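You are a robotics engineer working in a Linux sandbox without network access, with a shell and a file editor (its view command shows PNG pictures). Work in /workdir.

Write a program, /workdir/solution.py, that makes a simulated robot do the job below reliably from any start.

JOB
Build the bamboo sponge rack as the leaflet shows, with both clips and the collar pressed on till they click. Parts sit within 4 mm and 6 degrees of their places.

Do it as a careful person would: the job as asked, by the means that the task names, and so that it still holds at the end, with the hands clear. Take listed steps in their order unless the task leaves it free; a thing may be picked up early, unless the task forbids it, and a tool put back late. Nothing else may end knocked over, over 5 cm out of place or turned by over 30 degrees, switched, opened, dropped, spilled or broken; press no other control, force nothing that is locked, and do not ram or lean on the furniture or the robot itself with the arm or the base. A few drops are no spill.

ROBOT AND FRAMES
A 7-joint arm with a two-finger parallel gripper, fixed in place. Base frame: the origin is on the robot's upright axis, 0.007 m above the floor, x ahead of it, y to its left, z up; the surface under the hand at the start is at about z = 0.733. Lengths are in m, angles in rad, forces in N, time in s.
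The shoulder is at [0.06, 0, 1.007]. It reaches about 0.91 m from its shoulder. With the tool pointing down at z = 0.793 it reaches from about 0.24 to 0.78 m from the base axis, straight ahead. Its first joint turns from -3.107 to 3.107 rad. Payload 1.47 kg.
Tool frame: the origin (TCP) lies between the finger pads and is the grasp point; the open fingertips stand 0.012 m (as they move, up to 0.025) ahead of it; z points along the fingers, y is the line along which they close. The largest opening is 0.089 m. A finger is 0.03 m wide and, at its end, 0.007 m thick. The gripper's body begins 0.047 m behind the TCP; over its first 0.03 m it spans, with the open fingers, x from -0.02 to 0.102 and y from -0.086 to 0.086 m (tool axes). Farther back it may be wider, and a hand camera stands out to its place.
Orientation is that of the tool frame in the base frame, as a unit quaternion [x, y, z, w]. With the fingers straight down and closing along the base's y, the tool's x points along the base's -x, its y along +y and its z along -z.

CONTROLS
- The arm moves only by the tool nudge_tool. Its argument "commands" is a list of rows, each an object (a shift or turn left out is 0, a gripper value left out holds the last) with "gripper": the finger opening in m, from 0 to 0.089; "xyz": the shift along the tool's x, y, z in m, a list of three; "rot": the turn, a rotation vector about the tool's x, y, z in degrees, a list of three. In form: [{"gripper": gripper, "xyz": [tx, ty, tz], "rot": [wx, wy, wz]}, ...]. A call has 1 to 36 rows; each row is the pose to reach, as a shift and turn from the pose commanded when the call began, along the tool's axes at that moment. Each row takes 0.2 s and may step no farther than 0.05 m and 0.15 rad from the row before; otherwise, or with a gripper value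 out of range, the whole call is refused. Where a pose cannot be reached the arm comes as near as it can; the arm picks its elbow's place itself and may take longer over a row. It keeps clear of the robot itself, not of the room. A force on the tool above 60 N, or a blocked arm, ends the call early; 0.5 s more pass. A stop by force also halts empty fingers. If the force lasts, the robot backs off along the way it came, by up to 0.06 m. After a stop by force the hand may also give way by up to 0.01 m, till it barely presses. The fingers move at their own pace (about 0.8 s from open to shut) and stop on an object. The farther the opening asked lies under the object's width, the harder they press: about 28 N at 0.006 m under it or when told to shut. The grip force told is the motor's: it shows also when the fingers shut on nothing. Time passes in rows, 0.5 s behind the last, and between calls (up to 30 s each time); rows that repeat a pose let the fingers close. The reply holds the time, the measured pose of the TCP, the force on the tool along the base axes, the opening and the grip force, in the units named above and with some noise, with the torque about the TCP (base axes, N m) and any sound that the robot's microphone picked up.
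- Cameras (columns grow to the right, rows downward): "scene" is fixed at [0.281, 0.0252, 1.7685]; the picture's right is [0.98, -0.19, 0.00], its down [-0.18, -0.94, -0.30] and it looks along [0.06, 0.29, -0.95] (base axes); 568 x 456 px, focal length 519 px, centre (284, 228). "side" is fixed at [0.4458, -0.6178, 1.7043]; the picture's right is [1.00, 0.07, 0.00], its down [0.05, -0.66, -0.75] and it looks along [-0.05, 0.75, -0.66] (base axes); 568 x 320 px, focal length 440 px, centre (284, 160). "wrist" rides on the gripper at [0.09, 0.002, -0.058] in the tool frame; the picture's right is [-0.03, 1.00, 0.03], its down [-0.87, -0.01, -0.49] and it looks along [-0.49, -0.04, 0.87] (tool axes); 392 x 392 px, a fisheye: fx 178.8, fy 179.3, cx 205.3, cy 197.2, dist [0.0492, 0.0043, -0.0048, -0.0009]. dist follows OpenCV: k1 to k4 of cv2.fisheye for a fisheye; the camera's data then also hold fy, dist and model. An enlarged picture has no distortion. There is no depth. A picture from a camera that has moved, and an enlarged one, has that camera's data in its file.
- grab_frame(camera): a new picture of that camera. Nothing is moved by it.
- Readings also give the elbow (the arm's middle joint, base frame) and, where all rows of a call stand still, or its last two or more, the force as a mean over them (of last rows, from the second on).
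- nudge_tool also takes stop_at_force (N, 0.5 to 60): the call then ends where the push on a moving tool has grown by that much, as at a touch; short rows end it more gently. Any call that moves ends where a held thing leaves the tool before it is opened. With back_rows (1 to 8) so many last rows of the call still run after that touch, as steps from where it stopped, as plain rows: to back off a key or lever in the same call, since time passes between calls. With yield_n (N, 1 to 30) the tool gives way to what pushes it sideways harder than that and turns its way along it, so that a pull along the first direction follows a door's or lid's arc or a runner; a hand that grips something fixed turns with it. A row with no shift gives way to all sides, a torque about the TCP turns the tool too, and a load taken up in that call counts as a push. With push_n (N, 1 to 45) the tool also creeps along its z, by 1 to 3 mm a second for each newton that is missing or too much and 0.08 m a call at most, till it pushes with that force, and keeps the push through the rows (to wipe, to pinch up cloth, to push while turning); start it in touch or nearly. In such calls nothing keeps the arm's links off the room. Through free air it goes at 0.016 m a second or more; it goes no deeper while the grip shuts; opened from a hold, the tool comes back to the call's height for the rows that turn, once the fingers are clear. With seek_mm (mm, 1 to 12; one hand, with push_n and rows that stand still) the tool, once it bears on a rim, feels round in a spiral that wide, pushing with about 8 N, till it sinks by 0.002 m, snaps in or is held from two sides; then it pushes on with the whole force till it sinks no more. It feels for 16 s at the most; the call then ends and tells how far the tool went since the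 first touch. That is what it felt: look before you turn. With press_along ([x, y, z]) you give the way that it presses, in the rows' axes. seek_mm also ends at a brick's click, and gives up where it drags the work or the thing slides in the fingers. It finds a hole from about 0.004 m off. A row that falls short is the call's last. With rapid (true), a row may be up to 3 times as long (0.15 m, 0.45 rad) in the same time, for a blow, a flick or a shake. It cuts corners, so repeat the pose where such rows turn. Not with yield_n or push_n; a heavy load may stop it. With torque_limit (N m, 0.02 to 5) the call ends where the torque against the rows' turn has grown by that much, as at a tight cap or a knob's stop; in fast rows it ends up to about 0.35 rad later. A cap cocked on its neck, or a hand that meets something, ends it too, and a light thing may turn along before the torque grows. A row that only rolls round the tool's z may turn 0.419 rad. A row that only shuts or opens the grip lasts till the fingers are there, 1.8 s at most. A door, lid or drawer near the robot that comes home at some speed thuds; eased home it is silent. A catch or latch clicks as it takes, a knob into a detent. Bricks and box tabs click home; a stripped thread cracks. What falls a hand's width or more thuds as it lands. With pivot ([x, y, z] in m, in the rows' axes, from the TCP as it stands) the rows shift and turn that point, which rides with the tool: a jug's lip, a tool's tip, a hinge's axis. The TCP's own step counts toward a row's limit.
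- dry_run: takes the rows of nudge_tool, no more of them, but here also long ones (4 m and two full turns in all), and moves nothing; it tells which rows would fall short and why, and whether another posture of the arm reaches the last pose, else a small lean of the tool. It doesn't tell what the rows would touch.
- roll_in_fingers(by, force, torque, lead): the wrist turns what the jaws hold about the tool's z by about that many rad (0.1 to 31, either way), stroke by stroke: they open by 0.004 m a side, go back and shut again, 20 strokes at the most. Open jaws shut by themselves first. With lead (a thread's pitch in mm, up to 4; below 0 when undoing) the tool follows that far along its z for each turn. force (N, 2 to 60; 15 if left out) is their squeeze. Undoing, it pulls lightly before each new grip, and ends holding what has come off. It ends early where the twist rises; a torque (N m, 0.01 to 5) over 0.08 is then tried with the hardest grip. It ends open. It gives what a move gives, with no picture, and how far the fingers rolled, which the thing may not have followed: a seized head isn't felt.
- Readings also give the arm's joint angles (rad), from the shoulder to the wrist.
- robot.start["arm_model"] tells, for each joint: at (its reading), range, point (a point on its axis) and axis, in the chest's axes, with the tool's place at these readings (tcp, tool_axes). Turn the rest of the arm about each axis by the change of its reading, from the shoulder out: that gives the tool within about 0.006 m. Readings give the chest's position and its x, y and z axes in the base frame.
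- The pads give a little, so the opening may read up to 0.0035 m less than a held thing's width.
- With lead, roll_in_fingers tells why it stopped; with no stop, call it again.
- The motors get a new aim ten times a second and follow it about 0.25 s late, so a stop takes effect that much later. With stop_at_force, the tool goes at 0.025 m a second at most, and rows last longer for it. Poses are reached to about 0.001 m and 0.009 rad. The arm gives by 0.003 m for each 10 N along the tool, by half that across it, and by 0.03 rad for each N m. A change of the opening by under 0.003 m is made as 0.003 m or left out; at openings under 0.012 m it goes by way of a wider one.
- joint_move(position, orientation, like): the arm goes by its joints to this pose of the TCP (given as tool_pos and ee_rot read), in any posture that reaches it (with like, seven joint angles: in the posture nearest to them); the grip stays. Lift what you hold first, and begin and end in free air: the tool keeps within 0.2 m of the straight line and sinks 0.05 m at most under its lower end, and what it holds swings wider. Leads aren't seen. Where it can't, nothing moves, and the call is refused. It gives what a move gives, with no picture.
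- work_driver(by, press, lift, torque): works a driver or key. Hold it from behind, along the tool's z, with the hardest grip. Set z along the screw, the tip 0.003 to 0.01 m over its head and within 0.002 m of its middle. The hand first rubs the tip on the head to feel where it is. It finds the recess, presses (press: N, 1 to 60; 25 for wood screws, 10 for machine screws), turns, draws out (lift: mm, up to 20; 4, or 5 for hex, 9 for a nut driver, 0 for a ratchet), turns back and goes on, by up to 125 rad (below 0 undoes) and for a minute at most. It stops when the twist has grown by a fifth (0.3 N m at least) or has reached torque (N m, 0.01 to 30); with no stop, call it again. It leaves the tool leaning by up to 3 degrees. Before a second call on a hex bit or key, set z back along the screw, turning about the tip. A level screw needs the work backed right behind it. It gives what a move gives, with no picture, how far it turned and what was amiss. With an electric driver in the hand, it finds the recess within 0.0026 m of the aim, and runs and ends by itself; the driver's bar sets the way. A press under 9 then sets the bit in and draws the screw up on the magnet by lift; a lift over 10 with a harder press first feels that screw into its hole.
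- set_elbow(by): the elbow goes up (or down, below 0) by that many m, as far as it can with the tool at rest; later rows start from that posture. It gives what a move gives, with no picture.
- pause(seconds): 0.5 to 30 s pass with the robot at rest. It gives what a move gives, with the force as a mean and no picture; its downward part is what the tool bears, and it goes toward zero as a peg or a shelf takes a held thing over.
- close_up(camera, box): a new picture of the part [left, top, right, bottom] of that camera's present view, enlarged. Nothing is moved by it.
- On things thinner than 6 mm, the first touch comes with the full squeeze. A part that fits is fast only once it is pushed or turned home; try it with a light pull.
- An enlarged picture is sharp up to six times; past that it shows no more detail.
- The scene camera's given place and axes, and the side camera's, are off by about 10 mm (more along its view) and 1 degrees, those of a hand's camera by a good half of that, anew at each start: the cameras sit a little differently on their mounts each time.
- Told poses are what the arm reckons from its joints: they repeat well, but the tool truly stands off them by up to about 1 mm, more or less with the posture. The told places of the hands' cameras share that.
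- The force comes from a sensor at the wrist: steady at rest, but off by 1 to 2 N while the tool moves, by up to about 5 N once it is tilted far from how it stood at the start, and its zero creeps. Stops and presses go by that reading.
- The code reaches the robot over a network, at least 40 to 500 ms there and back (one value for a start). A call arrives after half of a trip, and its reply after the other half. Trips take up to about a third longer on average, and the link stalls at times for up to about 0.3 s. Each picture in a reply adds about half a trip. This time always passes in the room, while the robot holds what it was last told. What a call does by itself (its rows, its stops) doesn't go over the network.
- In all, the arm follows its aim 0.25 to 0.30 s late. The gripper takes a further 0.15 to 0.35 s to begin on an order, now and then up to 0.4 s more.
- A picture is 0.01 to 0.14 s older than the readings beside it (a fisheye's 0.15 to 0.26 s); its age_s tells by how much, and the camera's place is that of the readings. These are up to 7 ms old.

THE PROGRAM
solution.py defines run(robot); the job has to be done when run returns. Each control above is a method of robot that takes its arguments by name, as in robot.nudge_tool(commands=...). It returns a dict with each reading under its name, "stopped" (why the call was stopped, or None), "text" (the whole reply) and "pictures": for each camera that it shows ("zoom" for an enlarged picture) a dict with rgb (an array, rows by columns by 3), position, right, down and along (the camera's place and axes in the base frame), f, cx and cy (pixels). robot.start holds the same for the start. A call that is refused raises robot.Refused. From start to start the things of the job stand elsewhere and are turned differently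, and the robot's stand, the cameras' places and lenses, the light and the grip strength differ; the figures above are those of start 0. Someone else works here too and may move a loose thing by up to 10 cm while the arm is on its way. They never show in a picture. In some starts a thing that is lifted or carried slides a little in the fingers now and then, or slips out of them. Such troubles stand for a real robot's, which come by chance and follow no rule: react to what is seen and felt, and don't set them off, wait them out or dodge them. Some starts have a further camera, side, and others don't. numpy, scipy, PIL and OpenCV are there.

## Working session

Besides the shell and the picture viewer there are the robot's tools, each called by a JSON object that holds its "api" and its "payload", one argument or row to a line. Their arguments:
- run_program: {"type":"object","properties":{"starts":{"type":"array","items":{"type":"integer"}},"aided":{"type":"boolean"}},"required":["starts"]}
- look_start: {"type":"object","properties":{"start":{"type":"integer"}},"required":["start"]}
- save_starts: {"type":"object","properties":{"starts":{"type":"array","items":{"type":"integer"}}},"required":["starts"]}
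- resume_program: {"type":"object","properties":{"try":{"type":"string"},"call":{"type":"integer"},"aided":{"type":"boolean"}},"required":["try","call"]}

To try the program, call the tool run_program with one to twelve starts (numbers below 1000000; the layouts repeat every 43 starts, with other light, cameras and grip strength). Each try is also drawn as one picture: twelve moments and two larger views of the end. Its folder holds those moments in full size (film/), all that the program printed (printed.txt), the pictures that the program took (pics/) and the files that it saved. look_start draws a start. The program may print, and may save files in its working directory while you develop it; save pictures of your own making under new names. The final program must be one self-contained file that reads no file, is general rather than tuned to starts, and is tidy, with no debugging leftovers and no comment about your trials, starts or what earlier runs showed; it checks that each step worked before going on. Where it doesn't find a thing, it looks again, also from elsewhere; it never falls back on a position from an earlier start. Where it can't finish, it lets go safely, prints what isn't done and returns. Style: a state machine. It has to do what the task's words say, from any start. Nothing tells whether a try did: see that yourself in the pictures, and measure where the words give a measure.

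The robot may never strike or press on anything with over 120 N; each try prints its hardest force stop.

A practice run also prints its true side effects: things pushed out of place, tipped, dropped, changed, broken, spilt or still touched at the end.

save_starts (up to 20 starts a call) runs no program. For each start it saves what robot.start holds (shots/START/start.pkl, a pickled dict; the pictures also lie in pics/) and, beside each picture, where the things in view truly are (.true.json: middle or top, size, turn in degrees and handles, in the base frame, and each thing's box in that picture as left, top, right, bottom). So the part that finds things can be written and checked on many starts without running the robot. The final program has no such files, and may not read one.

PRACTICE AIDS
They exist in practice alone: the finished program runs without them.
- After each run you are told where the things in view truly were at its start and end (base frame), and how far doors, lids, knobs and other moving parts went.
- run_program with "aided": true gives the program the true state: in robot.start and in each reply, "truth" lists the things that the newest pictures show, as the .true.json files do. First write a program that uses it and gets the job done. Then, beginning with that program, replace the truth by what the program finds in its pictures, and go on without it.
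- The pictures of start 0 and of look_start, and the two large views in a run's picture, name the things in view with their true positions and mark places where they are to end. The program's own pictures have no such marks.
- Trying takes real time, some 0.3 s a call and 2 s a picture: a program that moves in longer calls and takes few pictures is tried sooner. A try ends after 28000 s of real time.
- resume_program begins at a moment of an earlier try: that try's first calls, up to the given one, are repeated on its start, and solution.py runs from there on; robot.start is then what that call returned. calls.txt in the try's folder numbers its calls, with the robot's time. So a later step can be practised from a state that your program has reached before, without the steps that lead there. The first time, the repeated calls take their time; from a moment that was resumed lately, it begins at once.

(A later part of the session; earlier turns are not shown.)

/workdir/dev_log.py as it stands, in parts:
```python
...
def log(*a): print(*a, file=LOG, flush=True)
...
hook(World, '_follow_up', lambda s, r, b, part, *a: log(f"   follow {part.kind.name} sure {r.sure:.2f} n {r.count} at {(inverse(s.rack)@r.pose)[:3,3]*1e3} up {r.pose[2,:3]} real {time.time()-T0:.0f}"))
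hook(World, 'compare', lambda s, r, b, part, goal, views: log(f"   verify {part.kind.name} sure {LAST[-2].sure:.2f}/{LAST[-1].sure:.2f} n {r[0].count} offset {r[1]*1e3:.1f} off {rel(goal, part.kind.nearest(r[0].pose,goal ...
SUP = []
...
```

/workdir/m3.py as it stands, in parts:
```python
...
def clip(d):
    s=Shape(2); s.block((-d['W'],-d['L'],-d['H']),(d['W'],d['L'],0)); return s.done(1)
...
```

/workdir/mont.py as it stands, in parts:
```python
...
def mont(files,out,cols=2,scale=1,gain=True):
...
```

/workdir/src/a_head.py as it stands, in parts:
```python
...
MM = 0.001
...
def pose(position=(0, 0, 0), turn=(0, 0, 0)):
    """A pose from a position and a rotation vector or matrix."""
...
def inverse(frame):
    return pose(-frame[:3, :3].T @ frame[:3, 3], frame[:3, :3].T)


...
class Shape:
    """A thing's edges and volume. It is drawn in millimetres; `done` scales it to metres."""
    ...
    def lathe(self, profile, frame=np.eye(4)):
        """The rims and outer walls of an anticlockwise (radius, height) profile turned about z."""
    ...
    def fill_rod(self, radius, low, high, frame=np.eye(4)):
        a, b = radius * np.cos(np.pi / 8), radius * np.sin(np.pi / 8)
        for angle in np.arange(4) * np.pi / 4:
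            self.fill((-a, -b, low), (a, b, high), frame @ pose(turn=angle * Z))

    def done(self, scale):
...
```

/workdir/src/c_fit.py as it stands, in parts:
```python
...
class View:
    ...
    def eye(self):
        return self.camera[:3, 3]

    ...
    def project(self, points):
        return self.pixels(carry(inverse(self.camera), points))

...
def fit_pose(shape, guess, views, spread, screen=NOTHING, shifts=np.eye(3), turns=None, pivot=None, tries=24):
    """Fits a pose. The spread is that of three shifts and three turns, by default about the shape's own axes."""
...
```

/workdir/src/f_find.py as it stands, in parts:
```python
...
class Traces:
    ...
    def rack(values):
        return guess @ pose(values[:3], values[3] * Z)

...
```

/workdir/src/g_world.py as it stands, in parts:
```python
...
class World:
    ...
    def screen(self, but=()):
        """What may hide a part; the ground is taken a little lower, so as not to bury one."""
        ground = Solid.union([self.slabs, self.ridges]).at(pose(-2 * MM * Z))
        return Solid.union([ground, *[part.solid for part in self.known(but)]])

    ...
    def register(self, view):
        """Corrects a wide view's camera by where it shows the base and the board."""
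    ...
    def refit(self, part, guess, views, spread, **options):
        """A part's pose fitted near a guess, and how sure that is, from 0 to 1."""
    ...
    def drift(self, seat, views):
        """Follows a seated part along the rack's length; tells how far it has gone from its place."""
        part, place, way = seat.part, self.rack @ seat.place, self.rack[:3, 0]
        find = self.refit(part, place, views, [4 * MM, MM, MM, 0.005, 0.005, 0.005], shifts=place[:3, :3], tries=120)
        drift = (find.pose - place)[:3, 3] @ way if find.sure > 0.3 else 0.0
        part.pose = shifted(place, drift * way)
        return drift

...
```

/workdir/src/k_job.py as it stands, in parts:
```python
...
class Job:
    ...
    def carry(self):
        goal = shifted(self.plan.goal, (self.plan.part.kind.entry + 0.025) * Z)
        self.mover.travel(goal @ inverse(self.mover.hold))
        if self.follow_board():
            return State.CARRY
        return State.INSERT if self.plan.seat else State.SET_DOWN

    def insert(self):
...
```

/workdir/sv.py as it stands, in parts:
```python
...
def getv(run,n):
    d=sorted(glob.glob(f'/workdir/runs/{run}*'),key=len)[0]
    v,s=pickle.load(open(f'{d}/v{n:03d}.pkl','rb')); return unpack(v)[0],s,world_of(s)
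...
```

```bash
cd /workdir && cat src/i_grasp.py && cat src/c_fit.py
```

```text
# ----------------------------------------------------------------------------------------- grasps

HOVER = 0.055       # the hand looks at a part from at least this far over its grasp
STEEPEST = np.radians(62)
FAR = 0.69          # from the shoulder; a little beyond this the hand cannot point straight down
AWKWARD = 8         # the cost of a move that is better made in two
SHALLOW_BITES = (8 * MM, 3.5 * MM, 1 * MM)
PLAYS = (16 * MM, 10 * MM, 6 * MM)      # how much wider than a part the fingers open; they let go by the least

Pick = namedtuple("Pick", "cost tool hold width")
Plan = namedtuple("Plan", "cost part grasp hold width opening goal seat", defaults=[None] * 7)
Plan.__doc__ = "A move: grasp is the tool's pose on the lying part, hold the part's pose in the shut fingers."
COST = operator.attrgetter("cost")


def way_out(tool):
    """The way up between the fingers."""
    return unit(Z - tool[2, 1] * tool[:3, 1])


def lean_of(tools):
    return np.arccos(np.clip(-tools[..., 2, 2], -1, 1))


class Planner:
    """Chooses grasps that leave the hand room both where a part lies and where it is to go."""

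    def __init__(self, arm, world):
        self.arm, self.world = arm, world
        self.hand = functools.cache(functools.partial(hand_solid, mount=arm.mount))
        self.column = Solid([pose(arm.kinematics.shoulder - 0.2 * Z)], [(0.12, 0.12, 0.32)])

    def hover(self, tool, part):
        """The pose over a grasp in which the fingers are clear of the part."""
        for rise in np.arange(HOVER, 0.26, 0.02):
            if self.hand(0.0).at(shifted(tool, rise * way_out(tool))).gap(part.solid) > 0.015:
                break
        return shifted(tool, rise * way_out(tool))

    def _picks(self, part):
        """The tool's poses for taking the part, each as deep as the floor allows.

        Far out the hand may also cant toward the robot; the squeeze then squares the part in the fingers.
        """
        kind, inward = part.kind, (self.arm.kinematics.shoulder - part.pose[:3, 3]) * (1, 1, 0)
        cants = (0, 0.07, 0.15) if np.linalg.norm(inward) > FAR and kind.spin is None else (0,)
        for pinch, side, degrees, cant in itertools.product(kind.pinches, (1, -1), range(-60, 61, 15), cants):
            across, lean = side * part.pose[:3, :3] @ pinch.axis, np.radians(degrees)
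            up = unit(Z - across[2] * across)
            along = np.sin(lean) * np.cross(across, up) - np.cos(lean) * up
            if -along[2] < np.cos(STEEPEST):
                continue
            point = carry(part.pose, pinch.point)
            canted = turned(np.eye(4), cant * np.sign(inward @ across) * np.cross(up, across), point)
            tool = canted @ pose(point + (kind.bite - fingertip(pinch.width)) * along,
                                 np.array([np.cross(across, along), across, along]).T)
            least = max(0.0, MM - self.hand(pinch.width).at(tool).gap(self.world.slabs)) / up[2]
            blind = unit(part.pose[:3, :3] @ (pinch.point * (1, 1, 0))) @ tool[:3, 0] > 0.3
            full = kind.bite * np.cos(lean) + 0.015 * abs(np.sin(lean))
            for depth in [full - least] + [depth for depth in SHALLOW_BITES if depth < full - least - 1.5 * MM]:
                if depth > 0:
                    weak = (full - depth) / 0.01 + 3 * np.exp(-depth / 0.002)
                    cost = pinch.cost + 2 * lean_of(tool) ** 2 + weak + 2 * blind + 8 * cant ** 0.5
                    raised = shifted(tool, (full - depth) * up)
                    yield Pick(cost, raised, inverse(raised) @ canted @ part.pose, pinch.width)

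    def _postures(self, tools, rise):
        """Postures for the poses, and their room there and `rise` above."""
        joints, room = self.arm.kinematics.solve(tools)
        return joints, np.minimum(room, self.arm.kinematics.follow(shifted(tools, rise * Z), joints, 6)[1])

    def _crowding(self, tool, joints, width, clutter, plays=PLAYS):
        """The cost of what stands near the hand on its way to a pose, and the best opening for that way."""
        limbs = limb_solid(self.arm.kinematics.forward(joints[None])[2][0])
        if limbs.gap(clutter) < 0.01 or self.hand(width).at(tool).gap(self.column) < 0:
            return np.inf, width
        options = []
        for rank, play in enumerate(plays):
            hand = self.hand(width + play)
            way = Solid.union([hand.at(shifted(tool, rise * way_out(tool))) for rise in (0, 0.03, 0.06, 0.09, 0.12)])
            gap = way.gap(clutter, 0.007)
            clear = gap > MM and hand.at(tool).gap(self.world.slabs) > 0
            options.append((0.6 * rank + 3 * (1 - gap / 0.007) ** 2 if clear else np.inf, width + play))
            if options[-1][0] < 0.6 * (rank + 1):
                break
        return min(options)

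    def plan(self, part, goals, seat=None):
        """The best way to bring the part to one of the goals, or None. After a failure it tries other grasps."""
        kind, clutter = part.kind, self.world.clutter(but=[part])
        picks = list(self._picks(part))
        if not picks or not goals:
            return None
        pick_tools = np.array([pick.tool for pick in picks])
        pick_joints, pick_room = self._postures(pick_tools, HOVER)
        tools = np.array(goals) @ np.linalg.inv([[pick.hold] for pick in picks])
        costs = np.array([[pick.cost] for pick in picks]) + (12 if kind.clicks else 4) * lean_of(tools) ** 2
        costs += np.random.default_rng(part.failures).uniform(0, 3 * part.failures, (len(picks), 1))
        costs[(lean_of(tools) > STEEPEST) | (pick_room < JOINT_ROOM)[:, None]] = np.inf

        @functools.cache
        def at_pick(number):
            _, tool, _, width = picks[number]
            shut = self.hand(width).at(tool).gap(clutter, 0.005)
            if shut < 0 or self.hand(width + 4 * MM).at(tool).gap(part.solid, 0.004) < 0.8 * MM:
                return np.inf, width
            cost, opening = self._crowding(tool, pick_joints[number], width, clutter)
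            return cost + 3 * (1 - shut / 0.005) ** 2, opening

        best = Plan(np.inf)
        order = np.argsort(costs, axis=None)[:np.isfinite(costs).sum()]
        while len(order) and costs.flat[order[0]] < best.cost:
            batch, order = np.unravel_index(order[:60], costs.shape), order[60:]
            for i, j, joints, room in zip(*batch, *self._postures(tools[batch], HOVER)):
                cost = costs[i, j] + 0.1 * np.abs(joints - pick_joints[i]).max()
                cost += abs(joints[2]) + abs(pick_joints[i, 2]) + 3 * max(0, 0.3 - min(room, pick_room[i]))
                if room > JOINT_ROOM and cost < best.cost and cost + at_pick(i)[0] < best.cost:
                    crowding, _ = self._crowding(tools[i, j], joints, picks[i].width, clutter, PLAYS[-1:])
                    plan = Plan(cost + at_pick(i)[0] + crowding, part, inverse(part.pose) @ pick_tools[i],
                                picks[i].hold, picks[i].width, at_pick(i)[1], goals[j], seat)
                    best = min(best, plan, key=COST)
        return best if best.part else None

    def to_seat(self, part, seat):
        return self.plan(part, [self.world.rack @ seat.place @ like for like in part.kind.likes], seat)

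    def free_places(self, part, turns, height=0):
        """Poses on or over bare spots of the board in easy reach, with the part turned from upright as given."""
        world, shape = self.world, part.kind.shape
        clutter = Solid.union([world.clutter(but=[part]), world.site])
        spots = [world.spot(x, y, height) for x in range(-360, 361, 30) for y in range(-120, 141, 20)]

        def merit(spot):
            room = Solid([pose(spot)], [(MM, MM, 0.2)]).gap(clutter, 0.07)
            return room - 0.2 * abs(np.linalg.norm((spot - self.arm.kinematics.shoulder)[:2]) - 0.48)

        places, footing = [], np.clip(1.2 * shape.corners, -0.065, 0.065)
        for spot in sorted(spots, key=merit, reverse=True):
            if len(places) < 40 and all(np.linalg.norm((place[:3, 3] - spot)[:2]) > 0.05 for place in places):
                for attitude in itertools.chain(*[yawed(turn, range(0, 360, 30)) for turn in turns]):
                    place = shifted(attitude, spot - carry(attitude, shape.corners)[:, 2].min() * Z)
                    on_board = np.abs(world.floor(carry(place, footing)) - world.level).max() < MM
                    if on_board and shape.solid.at(place).gap(clutter) > 0.008:
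                        places.append(place)
        return places

    def to_regrasp(self, part, seat):
        """A way to set the part down so that a second grasp can seat it, or None."""
        for turns in ([0 * X], part.kind.halfway):
            places = self.free_places(part, turns)
            for _ in range(5):
                plan = self.plan(part, places)
                if plan is None:
                    break
                with self.world.imagined():
                    part.pose = self.world.laid(part.kind, plan.goal)
                    if self.to_seat(part, seat):
                        return plan
                places = [place for place in places if place is not plan.goal]
        return None

    def to_aside(self, part):
        """A way to set the part down elsewhere, upright if that can be and on the stands if it must, or None."""
        up = part.pose[2, :3] * (np.abs(part.pose[2, :3]) == np.abs(part.pose[2, :3]).max())
        for height in (0, 26):
            places = self.free_places(part, [0 * X, turn_onto(up + 1e-6 * X, Z)], height)
            if plan := self.plan(part, [place for place in places if distance(place, part.pose) > 0.08]):
                return plan
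        return None

    def to_fill(self, seat, parts):
        """The best next move toward filling the seat with one of the parts, or None."""
        for way in (self.to_seat, self.to_regrasp):
            plans = [plan for part in parts if part.kind is seat.kind and (plan := way(part, seat))]
            if plans:
                return min(plans, key=lambda plan: plan.cost + 10 * distance(plan.part.pose, plan.goal))
        return None

    def hemmed_in(self):
        """The parts that the growing rack would leave little room to take when their turn comes."""
        world, parts = self.world, []
        with world.imagined():
            for seat in world.open_seats():
                spare = [part for part in world.loose() if part.kind is seat.kind]
                if spare:
                    part = max(spare, key=lambda part: part.solid.gap(world.site, 0.12))
                    if part.solid.gap(world.site, 0.12) < 0.12 and seat is not world.seats[0]:
                        plan = self.to_fill(seat, [part])
                        if plan is None or plan.cost > AWKWARD:
                            parts.append(part)
                    world.fill(seat, part)
        return parts

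    def next_move(self, seat):
        """What to do next: clear the base, fill the seat, or make room about its part.

        Of like parts, one that has fallen over goes in first, at the outermost seat: the hand has room to lean there.
        """
        world = self.world
        on_site = [part for part in world.loose() if part.solid.gap(world.site) < 0]
        wanted = on_site or [part for part in world.loose() if part.kind is seat.kind]
        fallen = [part for part in wanted if part.pose[2, 2] < 0.5]
        outermost = [other for other in world.open_seats() if other.kind is seat.kind][-1]
        crowd = [other for other in world.loose()
                 if any(other is not part and other.solid.gap(part.solid, 0.04) < 0.04 for part in wanted)]
        return (self.to_fill(outermost, fallen) or self.to_fill(seat, wanted)
                or next(filter(None, map(self.to_aside, on_site + crowd + wanted)), None))


# ----------------------------------------------------------------------------------- edge fitting

def camera_pose(picture):
    axes = np.array([picture["right"], picture["down"], picture["along"]]).T
    return pose(picture["position"], Rotation.from_matrix(axes).as_matrix())


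class View:
    """An undistorted picture, its camera and its colour gradients."""

    def __init__(self, picture, camera, blind=NOTHING, tool=None):
        self.camera, self.blind, self.tool = camera, blind, tool
        self.rgb = np.ascontiguousarray(picture["rgb"])
        self.focal = float(picture["f"])
        self.centre = np.array([picture["cx"], picture["cy"]]) - 0.5
        tones = np.log(self.rgb + np.float32(0.25 * self.rgb.mean() + 1), dtype=np.float32)
        tones = cv2.GaussianBlur(tones, (0, 0), 0.8)
        self.slopes = [cv2.Sobel(tones, -1, 1 - k, k, scale=1 / 8) for k in (0, 1)]
        self.faint = 0.003 + 1.5 * float(np.median(np.linalg.norm(self.slopes[0][::3, ::3], axis=2)))
        self._tints = {}

    @property
    def eye(self):
        return self.camera[:3, 3]

    def behind(self, solid):
        """The same view, with what the solid hides left out."""
        view = copy.copy(self)
        view.blind = Solid.union([self.blind, solid])
        return view

    def pixels(self, in_camera):
        return in_camera[..., :2] / np.maximum(in_camera[..., 2:], 1e-4) * self.focal + self.centre

    def project(self, points):
        return self.pixels(carry(inverse(self.camera), points))

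    def holds(self, pixels, margin=3):
        return ((pixels > margin) & (pixels < np.array(self.rgb.shape[1::-1]) - 1 - margin)).all(-1)

    def tones(self, points):
        """The logarithm of the brightness at which some points show."""
        colours = cv2.remap(self.rgb, np.float32(self.project(points))[None], None, cv2.INTER_LINEAR)[0]
        return np.log(colours.sum(1) + 10.0)

    def tinted(self, tint):
        """How well each pixel's colour suits the tint, from 0 to 1."""
        if tint not in self._tints:
            red, green, blue = cv2.split(np.log(cv2.blur(self.rgb, (3, 3)).astype(np.float32) + 4))
            warmth, tealness = red - blue, np.minimum(green, blue + 0.1) - red
            plain = 0.45 - np.maximum(warmth, 2 * tealness)
            margin = {"teal": tealness - 0.2, "wood": warmth - 0.3, "white": plain, "metal": plain + 0.1,
                      "dark": np.minimum(plain, np.percentile(green, 85) - green - 0.15)}[tint]
            self._tints[tint] = np.clip(0.5 + margin / 0.2, 0, 1).astype(np.float32)
        return self._tints[tint]

    def edges_near(self, pixels, normals, reach, count):
        """Offsets along the normals, and strengths from 0 to 1, of the clearest edges about each pixel."""
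        steps = np.arange(-reach - 1, reach + 2)
        normals = normals.astype(np.float32)[:, None]
        along = normals[..., ::-1] * np.float32([-1, 1])
        line = (pixels[:, None] + steps[:, None] * normals).astype(np.float32)
        du, dv = [sum(cv2.remap(slope, line + k * along, None, cv2.INTER_LINEAR) for k in (-1.5, 0, 1.5)) / 3
                  for slope in self.slopes]
        rise = np.linalg.norm(du * normals[..., :1] + dv * normals[..., 1:], axis=2)
        skew = np.linalg.norm(du * along[..., :1] + dv * along[..., 1:], axis=2)[:, 1:-1]
        before, here, after = rise[:, :-2], rise[:, 1:-1], rise[:, 2:]
        clear = np.where((here > before) & (here >= after), np.maximum(here - 1.5 * skew - 0.5 * self.faint, 0), 0)
        offsets = steps[1:-1] + 0.5 * (after - before) / np.maximum(2 * here - before - after, 1e-6)
        best = np.argsort(-clear, axis=1)[:, :count]
        clear = np.take_along_axis(clear, best, 1)
        offsets = np.where(clear > 0, np.take_along_axis(offsets, best, 1), 0)
        return offsets.astype(np.float32), (clear / (clear + self.faint)).astype(np.float32)


Sight = namedtuple("Sight", "view shape in_camera screen")
Sight.__doc__ = "A shape in a view: in_camera(values) gives its pose there, and screen is what may hide it."
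Fit = namedtuple("Fit", "values support count")


def rarity(directions):
    """Weights, averaging one, that let the few edges across a long thing count beside the many along it."""
    double = np.exp(2j * np.arctan2(directions[:, 1], directions[:, 0]))
    weights = np.exp(8 * (double[:, None] * double.conj()).real).sum(1) ** -0.6
    return weights / weights.mean()


def edge_samples(sight, values, spread):
    """The visible edge points' pixels, normals, pixels per metre and normal shifts per spread of each value.

    The last value swells the shape: rounded edges and blur make things look a little thicker or thinner.
    """
    view, frame = sight.view, sight.in_camera(values[:-1])
    points, tangents, outwards = sight.shape.edges_from(inverse(frame)[:3, 3])
    points = points + values[-1] * outwards
    local = carry(frame, points)
    shown = view.holds(view.pixels(local)) & (local[:, 2] > 0.015)
    shown[shown] = ~Solid.union([sight.screen, view.blind]).hides(carry(view.camera, local[shown]), view.eye)
    points, local = points[shown], local[shown]
    pixels = view.pixels(local)
    normals = unit(view.pixels(carry(frame, points + 1e-4 * tangents[shown])) - pixels)[:, ::-1] * [1, -1]
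    moved = [view.pixels(carry(sight.in_camera((values + step)[:-1]), points + step[-1] * outwards[shown]))
             for step in 0.001 * np.diag(spread)]
    return pixels, normals, view.focal / local[:, 2], 1000 * ((np.array(moved) - pixels) * normals).sum(2).T


def settle(starts, prior, shifts, offsets, strengths, widths, weight):
    """Lets each start slide onto the nearest edges while their pull narrows; gives the ends and their hits."""
    shifts = shifts.astype(np.float32)
    for width in widths:
        width = width.astype(np.float32)
        misses = offsets - (starts.astype(np.float32) @ shifts.T)[..., None]
        pulls = strengths * np.exp(-0.5 * np.minimum((misses / width[:, None]) ** 2, 50))
        shares = pulls / (pulls.sum(2, keepdims=True) + 0.15) * (weight / width ** 2)[:, None]
        firmness = (shifts.T * shares.sum(2)[:, None]).astype(float) @ shifts + np.eye(len(prior))
        drive = (shares * misses).sum(2) @ shifts + prior - starts
        starts = starts + np.linalg.solve(firmness, drive[..., None])[..., 0]
    return starts, pulls.max(2)


def fit_edges(sights, spread, tries=24):
    """The values, about zero within their spread, at which the shapes' edges lie on those of the pictures."""
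    spread = np.append(spread, 0.1 * MM)
    values = np.zeros(len(spread))
    for share in ((1.0, 0.2, 0.0) if tries else (0.0, 0.0)):
        found = []
        for sight in sights:
            pixels, normals, zoom, shifts = edge_samples(sight, values, spread)
            if len(pixels) < 4:
                continue
            some = slice(None, None, 1 + len(pixels) // 200 if share else 1)
            doubt = share * np.linalg.norm(shifts[some], axis=1)
            reach = int(np.clip(2.2 * np.percentile(doubt, 90) + 1.2 * MM * np.median(zoom), 4, 70))
            edges = sight.view.edges_near(pixels[some], normals[some], reach, 6 if share else 3)
            found.append((shifts[some], *edges, zoom[some], doubt, rarity(normals[some])))
        if sum(len(rows[0]) for rows in found) < 12:
            return Fit(values[:-1], 0.0, 0)
        shifts, offsets, strengths, zoom, doubt, weights = map(np.concatenate, zip(*found))
        narrow = np.maximum(0.7, 0.25 * MM * zoom) * sights[0].shape.softness
        wide = np.maximum(2 * narrow, 0.4 * doubt)
        widths = [wide * (narrow / wide) ** min(1, k / 7) for k in range(10)]
        starts = share * np.random.default_rng(0).normal(size=(max(1, int(tries * share ** 0.5)), len(spread)))
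        starts[0] = 0
        prior = -values / spread
        ends, hits = settle(starts, prior, shifts, offsets, strengths, widths, 0.5 * weights)
        hits = hits * weights
        best = np.argmax(hits.mean(1) - 0.002 * ((ends - prior) ** 2).sum(1))
        values = values + ends[best] * spread
    return Fit(values[:-1], float(hits[best].mean()), len(weights))


def fit_pose(shape, guess, views, spread, screen=NOTHING, shifts=np.eye(3), turns=None, pivot=None, tries=24):
    """Fits a pose. The spread is that of three shifts and three turns, by default about the shape's own axes."""
    turns = guess[:3, :3] if turns is None else turns

    def moved(values):
        return shifted(turned(guess, turns @ values[3:], pivot), shifts @ values[:3])

    def seen_from(view):
        front = inverse(view.camera)
        return lambda values: front @ moved(values)

    fit = fit_edges([Sight(view, shape, seen_from(view), screen) for view in views], spread, tries)
    return moved(fit.values), fit
```

```bash
cd /workdir && cat /tmp/t.py; cat sv.py cr.py; grep -n "def rail_shape" -A14 src/b_parts.py; grep -n "def clip_shape" -A16 src/b_parts.py; grep -n "def catalogue" -A62 src/b_parts.py
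```

```text
import sys; sys.path.insert(0,'/workdir')
from sv import *
import re
for r in '4 5 7 8 9 12 14 15 53'.split():
    r='025_start'+r; L=open(f'runs/{r}/log.txt').read().split('== INSPECT')[1].split('== ')[0]
    ns=list(map(int,re.findall(r'view (\d+) wrist',L))); w=getv(r,ns[0])[2]; V=[getv(r,n)[0] for n in ns]
    for v in V: w.register(v)
    print(r,*[[round(float(1e3*w.drift(w.seats[i],U)),1) for i in (7,8,6)] for U in ([V[0]],V[1:],V)])
"""sv.py RUN n n n : overlays of logged views (the world as it stood at the NEXT view)"""
from off import *
def world_of(s):
    w=World(s['rack'],s['scale']); w.leaflet=Solid(*s['leaflet'])
    for p,q,P,i in zip(w.parts,w.seats,s['poses'],s['seats']): p.pose,q.part=P,None if i is None else w.parts[i]
    return w
def getv(run,n):
    d=sorted(glob.glob(f'/workdir/runs/{run}*'),key=len)[0]
    v,s=pickle.load(open(f'{d}/v{n:03d}.pkl','rb')); return unpack(v)[0],s,world_of(s)
if __name__=='__main__':
    ims=[]; size=int(sys.argv[2])
    for n in map(int,sys.argv[3:]):
        v,s,w=getv(sys.argv[1],n)
        try: _,s2,w=getv(sys.argv[1],n+1)
        except Exception: s2=s
        if s['held'] is not None and v.tool is not None: w.parts[s['held']].pose=v.tool@(s2['hold'] if s2['held']==s['held'] else s['hold'])
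        ims.append(draw(v,[(w.base,w.rack,2)]+[(p.kind.shape,p.pose,int(p not in w.loose())) for p in w.known()],size/max(v.rgb.shape),w.screen()))
    mont(ims,'/tmp/m.png',min(len(ims),1600//size),1,False)
"""cr.py RUN x y z r size n...: crops of logged views about a rack point (mm)"""
from sv import *
run=sys.argv[1]; x,y,z,r,size=map(float,sys.argv[2:7]); ims=[]
for n in map(int,sys.argv[7:]):
    v,s,w=getv(run,n); p=carry(w.rack,np.array([x,y,z])*MM); u=v.project(p); k=size/2/(r*MM*v.focal/carry(inverse(v.camera),p)[2])
    im=cv2.warpAffine(v.rgb,np.c_[k*np.eye(2),size/2-k*u],(int(size),)*2,flags=cv2.INTER_CUBIC).astype(float); ims.append((np.clip(im/np.percentile(im,99),0,1)**.7*255).astype('uint8'))
mont(ims,'/tmp/m.png',min(len(ims),int(1500//size)),1,False)
89:def rail_shape():
90-    shape = Shape(3.0, softness=1.8)
91-    along = pose(turn=np.pi / 2 * Y)
92-    shape.lathe([(0, -104.5), (8.9, -104.5), (8.9, -96), (6, -96), (6, 96), (8.9, 96), (8.9, 104.5), (0, 104.5)], along)
93-    for radius, low, high in ((6, -96, 96), (8.9, -104.5, -96), (8.9, 96, 104.5)):
94-        shape.fill_rod(radius, low, high, along)
95-    return shape
96-
97-
98-def clip_shape():
99-    shape = Shape(2.0, softness=1.4)
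100-    roof = CLIP_DEPTH - 8
101-    for x, y, top in ((9.15, 23.05, 7.7), (5.4, 19.4, roof)):
102-        shape.prism([(-x, -y), (x, -y), (x, y), (-x, y)], -7.9, top)
103-    shape.fill((-9.15, -23.05, roof), (9.15, 23.05, 7.7))
98:def clip_shape():
99-    shape = Shape(2.0, softness=1.4)
100-    roof = CLIP_DEPTH - 8
101-    for x, y, top in ((9.15, 23.05, 7.7), (5.4, 19.4, roof)):
102-        shape.prism([(-x, -y), (x, -y), (x, y), (-x, y)], -7.9, top)
103-    shape.fill((-9.15, -23.05, roof), (9.15, 23.05, 7.7))
104-    for side in (-1, 1):
105-        shape.fill((side * 5.4, -23.05, -7.9), (side * 9.15, 23.05, roof + 1))
106-        shape.fill((-9.15, side * 19.4, -7.9), (9.15, side * 23.05, roof + 1))
107-    shape.mouth = [[(side * x, y, -7.9) for side in (-1, 1) for y in range(-16, 17, 2)] for x in (7.3, 2.5)]
108-    return shape
109-
110-
111-def holder_shape(height):
112-    shape = Shape(2.5)
113-    top = height / 2
114-    shape.lathe([(0, 0.5 - top), (25.05, 0.5 - top), (25.05, top - 0.2), (21.6, top - 0.8), (21.6, 0)])
185:def catalogue(scale):
186-    def pinch(point, axis, width, cost=0.0):
187-        return Pinch(np.multiply(point, scale * MM), axis, width * scale * MM, cost)
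188-
189-    spots = (0, -20, 20, -40, 40, -60, 60, -90, 90)
190-    around = [turn[:3, 1] for turn in turns_about(Z, range(0, 180, 15))]
191-    rolls = turns_about(X, (0, -15, 15, -30, 30))
192-    end_for_end, any_way = turns_about(Z, (0, 180)), turns_about(Z, range(0, 360, 30))
193-    round_rests = [Rest(0 * X, 1), Rest(0.44 * X, 360, 30), Rest(QUARTER * X, 180)]
194-    kinds = [
195-        Kind("end panel", 2, panel_shape().done(scale), "wood",
196-             [Rest(0 * X, 180), Rest(np.pi * Z, 180), Rest(QUARTER * Y), Rest(-QUARTER * Y)],
197-             [pinch((0, y, z), X, 10, cost) for y, z, cost in ((FORK, 50, 0), (10, -38, 3), (-52, -38, 4))]
198-             + [pinch((0, FORK, z), Y, 38, 3 + z / 40) for z in (0, 16, 32, 48)]
199-             + [pinch((0, y, -45), Z, 50, 3 - y / 40) for y in (4, -24, -52)],
200-             [pose()], bite=12 * MM, entry=18 * MM, play=4.5 * MM, halfway=(-QUARTER * X,), twins=()),
201-        Kind("brush holder", 1, holder_shape(95).done(scale), "white", round_rests,
202-             [pinch(z * Z, axis, 50, cost) for axis in around for z, cost in ((30, 0), (5, 1))],
203-             any_way, bite=12 * MM, entry=12 * MM, spin=Z),
204-        Kind("scourer holder", 1, holder_shape(42).done(scale), "teal", round_rests,
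205-             [pinch(7 * Z, axis, 50) for axis in around], any_way, bite=11 * MM, entry=12 * MM, spin=Z),
206-        Kind("brush collar", 1, collar_shape().done(scale), "teal", round_rests,
207-             [pinch(4 * Z, axis, 51) for axis in around], any_way, bite=4 * MM, entry=8 * MM, spin=Z,
208-             press_opening=30 * MM),
209-        Kind("rail clip", 2, clip_shape().done(scale), "teal", [Rest(0 * X, 180), Rest(QUARTER * Y, 180)],
210-             [pinch(0 * Z, Y, 46.8), pinch(0 * Z, X, 18.8, 0.5)],
211-             end_for_end, bite=5 * MM, entry=CLIP_DEPTH * MM, press_opening=0.0,
212-             halfway=(QUARTER * Y, -QUARTER * Y, 1.83 * Y, -1.83 * Y), twins=(QUARTER * Y, np.pi * Y, -QUARTER * Y)),
213-        Kind("slat", 4, slat_shape().done(scale), "wood",
214-             [Rest(0 * X, 180), Rest(QUARTER * X, 180), Rest(QUARTER * Y, 180)],
215-             [pinch((x, 0, 6), Y, 9, (x / 35) ** 2) for x in spots]
216-             + [pinch(x * X, Z, 22, 1 + (x / 80) ** 2) for x in spots], end_for_end, bite=6 * MM, entry=16 * MM),
217-        Kind("cloth rail", 1, rail_shape().done(scale), "metal", [Rest(0 * X, 180)],
218-             [pinch(x * X, roll[:3, 1], 12, (x / 25) ** 2) for x in spots for roll in rolls],
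219-             [flip @ roll for flip in end_for_end for roll in rolls], bite=7 * MM, entry=21 * MM, twins=(), spin=X),
220-    ]
221-    return {kind.name: kind for kind in kinds}
222-
223-
224-class Part:
225-    """One part, and where it was last seen; its pose is None while it is lost."""
226-
227-    def __init__(self, kind):
228-        self.kind, self.pose = kind, None
229-        self.clicked, self.presses, self.failures = False, 0, 0
230-
231-    @property
232-    def solid(self):
233-        return self.kind.shape.solid.at(self.pose)
234-
235-
236-@dataclass(eq=False)
237-class Seat:
238-    """A part's place in the rack's frame. It rests on the parts of other seats, or else on the base."""
239-    kind: Kind
240-    place: np.ndarray
241-    on: tuple = ()
242-    part: Part = None
243-
244-
245-def leaflet_seats(kinds, scale):
246-    """The seats in the order that the leaflet fills them."""
247-    def seat(name, x, y, z, *on):
```

```bash
cd /workdir && sed -i "s/hook(World, 'compare', lambda s, r, b, part, goal, views:/hook(World, 'compare', lambda s, r, b, part, goal, views, *a:/" dev_log.py && for r in 4 7; do awk '/== INSPECT/{c++} c==1' runs/025_start$r/log.txt | grep view | head -4; done; cat > /tmp/t2.py <<'E'
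import sys; sys.path.insert(0,'/workdir')
from sv import *
import re
ims=[]
for r in '4 7'.split():
    r='025_start'+r; L=open(f'runs/{r}/log.txt').read().split('== INSPECT')[1].split('== ')[0]
    ns=list(map(int,re.findall(r'view (\d+) wrist',L))); w=getv(r,ns[0])[2]; V=[getv(r,n)[0] for n in ns]
    for v in V:
        w.register(v)
        for e in (-1,1):
            p=carry(w.rack@w.seats[6].place,np.array([e*95,0,0])*MM*w.scale); u=v.project(p); size=350; k=size/2/(35*MM*v.focal/carry(inverse(v.camera),p)[2])
            im=cv2.warpAffine(v.rgb,np.c_[k*np.eye(2),size/2-k*u],(int(size),)*2,flags=cv2.INTER_CUBIC).astype(float); ims.append((np.clip(im/np.percentile(im,99),0,1)**.7*255).astype('uint8'))
mont(ims,'/tmp/m.png',4,1,False)
E
python3 /tmp/t2.py
```

```text
   view 128 scene (456, 568)
   view 129 scene (912, 941)
   view 130 wrist (782, 784)
   view 131 wrist (782, 784)
   view 127 scene (456, 568)
   view 128 scene (912, 1077)
   view 129 wrist (784, 783)
   view 130 wrist (783, 783)/tmp/t2.py:12: RuntimeWarning: invalid value encountered in divide
  im=cv2.warpAffine(v.rgb,np.c_[k*np.eye(2),size/2-k*u],(int(size),)*2,flags=cv2.INTER_CUBIC).astype(float); ims.append((np.clip(im/np.percentile(im,99),0,1)**.7*255).astype('uint8'))
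/tmp/t2.py:12: RuntimeWarning: invalid value encountered in cast
  im=cv2.warpAffine(v.rgb,np.c_[k*np.eye(2),size/2-k*u],(int(size),)*2,flags=cv2.INTER_CUBIC).astype(float); ims.append((np.clip(im/np.percentile(im,99),0,1)**.7*255).astype('uint8'))
```

View /tmp/m.png

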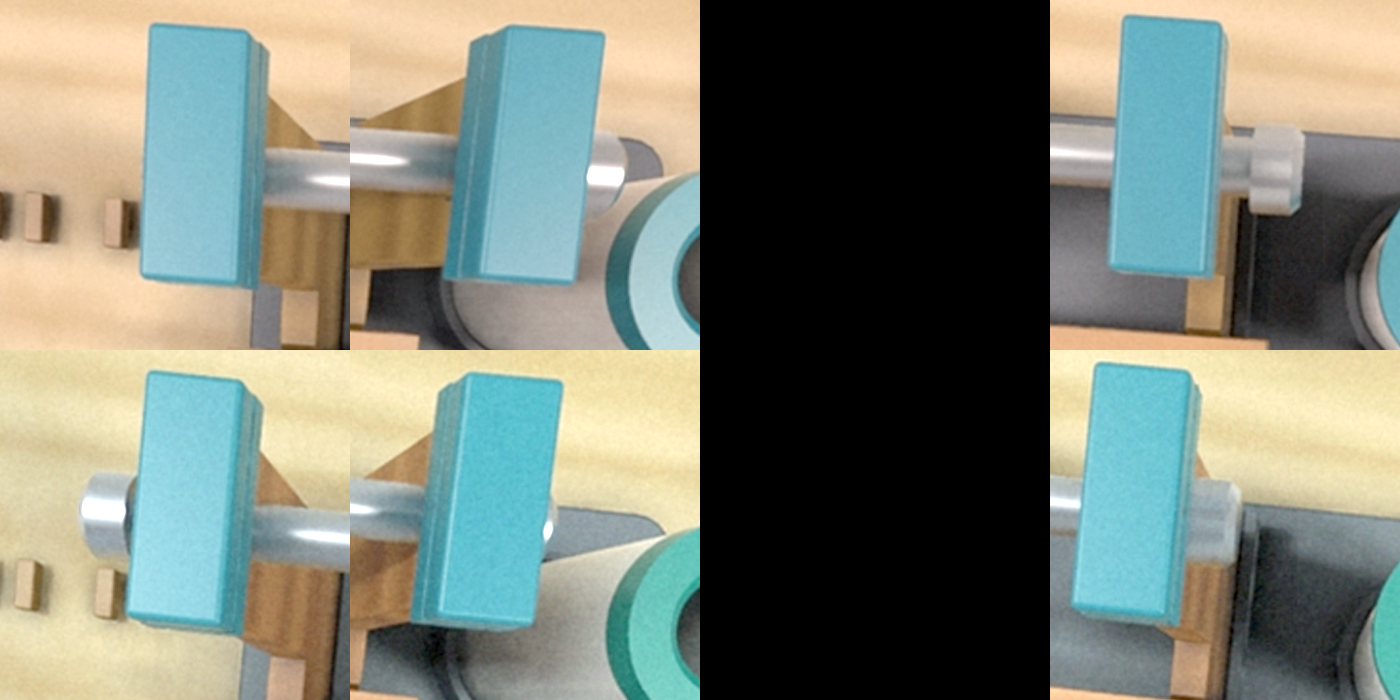

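```bash
cd /workdir && sed -n 245,260p src/b_parts.py; sed -n 1,72p src/b_parts.py | grep -n "def \|class " ; grep -n "def lathe" -A14 src/a_head.py src/b_parts.py | cut -d- -f3- ; cat > /tmp/t.py <<'E'
import sys; sys.path.insert(0,'/workdir')
from sv import *
import re
T=dict(zip('4 5 7 8 9 12 14 15 53'.split(),(5.9,0,-6.6,3.5,2.8,-.5,-4,0,2.4)))
for r in T:
    t=T[r]; r='025_start'+r; L=open(f'runs/{r}/log.txt').read().split('== INSPECT')[1].split('== ')[0]
    ns=list(map(int,re.findall(r'view (\d+) wrist',L))); w=getv(r,ns[0])[2]; V=[getv(r,n)[0] for n in ns]
    for v in V: w.register(v)
    c=[round(1e3*w.drift(w.seats[i],V),1) for i in (7,8)]
    seat=w.seats[6]; place=w.rack@seat.place; out=[]
    caps=Shape(1.0,softness=1.8); along=pose(turn=np.pi/2*Y)
    caps.lathe([(0,-104.5),(8.9,-104.5),(8.9,-96),(6,-96),(6,-88)],along); caps.lathe([(6,88),(6,96),(8.9,96),(8.9,104.5),(0,104.5)],along)
    for a in ((6,-96,96),(8.9,-104.5,-96),(8.9,96,104.5)): caps.fill_rod(*a,along)
    caps=caps.done(w.scale)
    o2=[]
    for s in np.arange(-9,9.1,1.5):
        g=place@pose(s*MM*X)
        f=w.refit(seat.part,g,V,[.8*MM]*3+[.004]*3,shifts=place[:3,:3]); out.append((round(f.sure,2),round(float((inverse(place)@f.pose)[0,3]*1e3),1),f.count))
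        P,ft=fit_pose(caps,g,V,[.8*MM]*3+[.004]*3,w.screen(but=[seat.part]),shifts=place[:3,:3]); o2.append((round(ft.support,2),round(float((inverse(place)@P)[0,3]*1e3),1),ft.count))
    print(r[9:],t,np.array(c),'|',*[f'{a:.2f}@{b}/{n}' for a,b,n in sorted(out)[::-1][:4]],'|',*[f'{a:.2f}@{b}/{n}' for a,b,n in sorted(o2)[::-1][:5]])
E
python3 /tmp/t.py
```

```text
def leaflet_seats(kinds, scale):
    """The seats in the order that the leaflet fills them."""
    def seat(name, x, y, z, *on):
        return Seat(kinds[name], pose(np.array([x, y, z]) * scale * MM), on)

    middle = np.mean(SLOTS)
    panels = [seat("end panel", x, 0, PLATE + 70) for x in SLOTS]
    brush = seat("brush holder", *RINGS[0], PLATE + 47.5)
    return [*panels,
            *[seat("slat", middle, y, PLATE + 45, *panels) for y in NOTCHES],
            seat("cloth rail", middle, FORK, PLATE + 124, *panels),
            *[seat("rail clip", x, FORK, PLATE + 148 - CLIP_DEPTH, panel) for x, panel in zip(SLOTS, panels)],
            seat("scourer holder", *RINGS[1], PLATE + 21), brush,
            seat("brush collar", *RINGS[0], PLATE + 96, brush)]


13:def base_shape():
37:def board_shape():
47:def leaflet_shape():
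60:def panel_shape():
src/a_head.py:191:    def lathe(self, profile, frame=np.eye(4)):
        """The rims and outer walls of an anticlockwise (radius, height) profile turned about z."""
        profile = np.array(profile, float)
        normals = unit(np.diff(profile, axis=0))[:, ::-1] * [1, -1]
        for k, (radius, height) in enumerate(profile[1:-1], 1):
            count = 4 * max(4, int(1.6 * radius / self.step))
            for angle in np.arange(count) * 2 * np.pi / count:
                out, along, up = (frame @ pose(turn=angle * Z))[:3, :3].T
                faces = [n[0] * out + n[1] * up for n in normals[k - 1:k + 1]]
                self._rows.append([frame[:3, 3] + radius * out + height * up, along, *faces])
        for (radius, low), (_, high), normal in zip(profile, profile[1:], normals):
            if normal[0] > 0.999:
                count = max(2, int((high - low) / self.step + 0.37))
                for height in low + (high - low) * (np.arange(count) + 0.5) / count:
                    self._walls += [[*carry(frame, height * Z), side * radius, *frame[:3, 2]] for side in (-1, 1)]
4 5.9 [1.6 0.6] | 0.57@6.3/210 0.55@6.3/211 0.55@5.8/212 0.55@4.9/211 | 0.42@4.7/129 0.41@6.3/112 0.40@6.2/112 0.40@5.4/125 0.39@5.5/124
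5 0 [-0.3  0.1] | 0.65@0.8/222 0.64@0.8/223 0.64@0.7/223 0.63@0.6/223 | 0.46@0.3/140 0.44@0.4/141 0.44@0.3/141 0.44@0.2/141 0.37@-2.0/121
7 -6.6 [-0.5 -5.8] | 0.58@-6.6/232 0.58@-6.6/232 0.58@-6.7/232 0.57@-6.5/232 | 0.48@-6.7/172 0.47@-6.5/175 0.47@-6.6/173 0.46@-6.3/182 0.46@-6.4/177
8 3.5 [0.  0.5] | 0.76@2.9/221 0.74@3.0/221 0.74@3.0/221 0.73@3.0/220 | 0.65@2.8/143 0.63@2.9/142 0.63@2.9/142 0.61@3.0/142 0.46@4.2/135
9 2.8 [-0.4 -0.4] | 0.63@3.4/224 0.61@3.5/225 0.58@3.1/226 0.56@2.0/224 | 0.47@1.6/136 0.47@1.6/135 0.46@3.3/140 0.45@3.3/139 0.43@2.8/137
12 -0.5 [-0.2  0.1] | 0.69@-1.6/220 0.69@-1.6/220 0.64@-1.2/221 0.61@0.0/223 | 0.60@-1.6/111 0.60@-1.6/111 0.60@-1.7/111 0.53@-1.6/121 0.32@-2.2/77
14 -4 [-0.4 -2.4] | 0.60@-4.4/215 0.58@-4.0/219 0.58@-4.1/219 0.58@-4.2/219 | 0.49@-4.2/139 0.49@-4.2/137 0.48@-4.1/140 0.48@-4.2/139 0.47@-4.0/141
15 0 [-0.3 -0.5] | 0.66@-1.1/216 0.63@0.2/220 0.63@-0.4/216 0.62@-0.7/217 | 0.42@-0.3/123 0.41@-0.2/126 0.40@0.3/132 0.40@0.1/131 0.39@-0.1/131
53 2.4 [1.4 0.1] | 0.64@2.9/228 0.64@2.8/228 0.62@2.5/231 0.62@-1.8/225 | 0.49@2.0/138 0.49@1.9/138 0.48@1.6/140 0.45@-1.8/133 0.42@2.8/141
```

```bash
cd /workdir && cat sq.sh res.py; for r in 8 9; do echo "--- $r"; awk '/== PRESS/{c++; p=1} /== CHECK/{p=0} p&&c<=3' runs/025_start$r/log.txt | cut -c1-125; done
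```

```text
#!/bin/bash
# sq.sh RUN "plan pattern" [nth] : INSERT.. part of a move
f=$(ls -d runs/$1* | head -1)/log.txt; n=$(grep -n "PLAN $2" $f | sed -n "${3:-1}p" | cut -d: -f1)
sed -n "$n,\$p" $f | awk 'NR==1{print;next} /== (CHOOSE|SURVEY)/{exit} /== (INSERT|SET_DOWN)/{g=1} /view/{v=$2;next} g{if (/locate|hold/) printf "v%s",v; print}' | sed 's/  */ /g; s/\[ /[/g; s/ \]/]/g; s/STOP stopped in row [0-9]*: //; s/ real .*//; s/^ t [0-9.]* at//; s/ sure//; s/ n [0-9]*//' | cut -c1-135
import sys,glob,shutil,re
d=sorted(glob.glob(f'runs/{sys.argv[1]}*'))[0]
S=sorted(glob.glob(d+'/state_*.pkl'))
if len(sys.argv)<3: print(' '.join(s.split('state_')[1][:-4].lstrip('0') for s in S)); sys.exit()
f=[s for s in S if sys.argv[2] in s.split('state_')[1]][0]; shutil.copy(f,'resume.pkl'); t=float(f.split('state_')[1].split('_')[0])
L=open(d+'/calls.txt').read().split('\n')
for l in L:
    m=re.search(r'([\d.]+) ?s',l)
    if m and abs(float(m.group(1))-t)<2: print(l[:110])
--- 8
== PRESS real 563 sim 467.3
      t 469.9 at [-122.3   57.1  219.9] F [ 0.4  0.6 -0.9] w 0.0  
      t 471.2 at [-122.1   56.9  200. ] F [ 0.3  0.7 -0.6] w 0.0  
      t 475.4 at [-122.1   57.2  180.6] F [0.6 0.5 0.1] w 0.0 STOP stopped in row 18: touch 
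      t 476.6 at [-122.2   57.3  180.7] F [ 0.5  0.6 -0.1] w 0.0  
      t 478.3 at [-122.4   57.9  180.6] F [-0.5 -0.3  5.2] w 0.0  
      t 480.0 at [-122.5   57.8  180.4] F [-0.8 -0.7  9.1] w 0.0  
      t 481.7 at [-122.4   57.6  180.2] F [-1.1 -0.7 13. ] w 0.0  
      t 483.4 at [-122.8   57.3  179.2] F [-0.3 -0.8 16.3] w 0.0  ['heard: snap']
      t 485.1 at [-122.4   57.4  179.4] F [-0.4 -0.4  2.9] w 0.0  
      t 486.8 at [-122.1   57.1  199.9] F [ 0.6  0.6 -0.8] w 0.0  ['heard: pop']
      t 488.1 at [-122.6   57.5  220.3] F [ 0.3  0.8 -0.8] w 0.0  
== PRESS real 592 sim 488.1
      t 490.0 at [-122.5   57.4  220.1] F [ 0.4  0.6 -0.6] w 0.0  
      t 491.4 at [-121.6   57.4  199.3] F [ 0.4  0.8 -0.6] w 0.0  
      t 495.7 at [-121.6   57.9  180.6] F [-0.4 -0.4  3.9] w 0.0  
      t 497.4 at [-121.7   58.   180.4] F [-1.1 -0.9  9.3] w 0.0  
      t 499.1 at [-121.9   57.5  180.3] F [ 0.5  0.5 12.5] w 0.0  
      t 500.8 at [-121.9   57.5  179.4] F [-1.2 -1.1 15.9] w 0.0  ['heard: snap']
      t 502.5 at [-121.9   57.6  179.7] F [0.  0.1 2. ] w 0.0  
      t 504.2 at [-121.4   57.2  200.1] F [ 0.4  0.5 -0.6] w 0.0  ['heard: pop']
      t 505.5 at [-121.9   57.5  220.2] F [ 0.2  0.6 -0.6] w 0.0  
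== PRESS real 660 sim 548.3
      t 551.0 at [ 38.9  57.2 221.3] F [ 0.4  0.7 -0.9] w 0.0  
      t 552.3 at [ 39.5  57.  199.5] F [ 0.4  0.7 -0.7] w 0.0  
      t 556.5 at [ 39.7  57.6 180.5] F [ 0.4  0.6 -0.9] w 0.0 STOP stopped in row 18: touch 
      t 557.6 at [ 39.7  57.7 180.5] F [ 0.4  0.4 -0.9] w 0.0  
      t 559.4 at [ 40.2  57.9 180. ] F [0.7 0.7 1.6] w 0.0  
      t 561.1 at [ 39.9  58.5 180.4] F [-0.5 -0.5 10.2] w 0.0  
      t 562.8 at [ 40.   58.4 180.3] F [-0.7 -0.5 14. ] w 0.0  
      t 564.4 at [ 40.6  58.5 180.1] F [-1.1 -0.7 19.3] w 0.0  
      t 566.2 at [ 40.3  58.3 180.1] F [-0.3 -0.5 22.9] w 0.0  
      t 567.9 at [ 40.6  58.1 180. ] F [-0.9 -0.5 26.4] w 0.0  
      t 569.6 at [ 40.9  58.1 179.8] F [-1.3 -1.  31.4] w 0.0  
      t 571.3 at [ 40.8  57.8 179. ] F [-1.4 -0.6 34.7] w 0.0  ['heard: snap']
      t 573.6 at [ 40.4  58.  179.5] F [0.4 0.7 2.9] w 0.0  
      t 575.3 at [ 39.5  57.6 199.9] F [ 0.4  0.7 -0.9] w 0.0  
      t 576.6 at [ 39.1  57.1 221.5] F [ 0.4  0.6 -0.7] w 0.0  
--- 9
== PRESS real 1287 sim 915.1
      t 917.4 at [-118.6   56.1  216.8] F [ 0.6  0.6 -0.5] w 0.0  
      t 918.7 at [-117.    55.3  196.1] F [ 0.6  0.4 -0.5] w 0.0  
      t 922.9 at [-117.1   56.3  176.1] F [0.1 0.1 4.1] w 0.0  
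      t 924.5 at [-118.3   56.3  176. ] F [-0.3 -1.4  8.5] w 0.0  
      t 926.2 at [-118.1   56.1  175.7] F [-0.6 -1.4 13.7] w 0.0  
      t 927.8 at [-117.4   56.   174.6] F [ 0.5 -0.4 15.9] w 0.0  ['heard: snap']
      t 929.5 at [-117.3   56.4  174.9] F [-0.1 -0.7  3.3] w 0.0  
      t 931.1 at [-117.1   55.7  195.9] F [ 0.5  0.7 -0.6] w 0.0  ['heard: pop']
      t 932.3 at [-118.3   56.   216.9] F [ 0.6  0.5 -0.5] w 0.0  
== PRESS real 1309 sim 932.3
      t 934.0 at [-118.4   56.1  216.8] F [ 0.7  0.6 -0.5] w 0.0  
      t 935.3 at [-116.4   55.2  195.4] F [ 0.6  0.6 -0.4] w 0.0  
      t 939.5 at [-116.8   56.6  175.9] F [0.4 0.4 4.3] w 0.0  
      t 941.2 at [-117.    56.8  175.7] F [-0.7 -1.2 10. ] w 0.0  
      t 942.8 at [-117.2   56.6  175.5] F [-0.2 -0.8 13.7] w 0.0  
      t 944.5 at [-117.2   56.2  174.6] F [ 0.3 -0.9 17. ] w 0.0  ['heard: snap']
      t 946.1 at [-117.1   56.4  174.8] F [ 0.3 -0.3  3.3] w 0.0  
      t 947.7 at [-116.8   55.9  196. ] F [ 0.7  0.6 -0.3] w 0.0  ['heard: pop']
      t 949.0 at [-118.4   55.7  216.8] F [ 0.7  0.8 -0.3] w 0.0  
== PRESS real 1380 sim 997.0
      t 999.2 at [ 41.7  60.4 220.8] F [ 1.   0.8 -0.4] w 0.0  
      t 1000.9 at [ 41.3  54.  196.4] F [ 0.8  0.7 -0.5] w 0.0  
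      t 1005.1 at [ 41.9  55.2 175.9] F [-0.2  0.   4.2] w 0.0  
      t 1006.8 at [ 41.9  55.2 175.8] F [-0.2 -0.2  8.1] w 0.0  
      t 1008.4 at [ 41.9  55.2 175.7] F [-0.3 -0.3 13.4] w 0.0  
      t 1010.0 at [ 41.8  55.1 175.6] F [ 0.3  0.2 17.3] w 0.0  
      t 1011.7 at [ 41.8  55.4 175.4] F [-0.8 -1.  21.7] w 0.0  
      t 1013.3 at [ 42.   55.5 174.7] F [ 1.1  1.5 25. ] w 0.0  ['heard: snap']
      t 1015.3 at [ 42.3  55.9 174.9] F [0.6 0.8 2.2] w 0.0  
      t 1017.0 at [ 41.7  54.1 195.7] F [ 0.8  0.8 -0.2] w 0.0  
      t 1018.6 at [ 41.8  60.  221. ] F [ 0.9  1.  -0.3] w 0.0  
```

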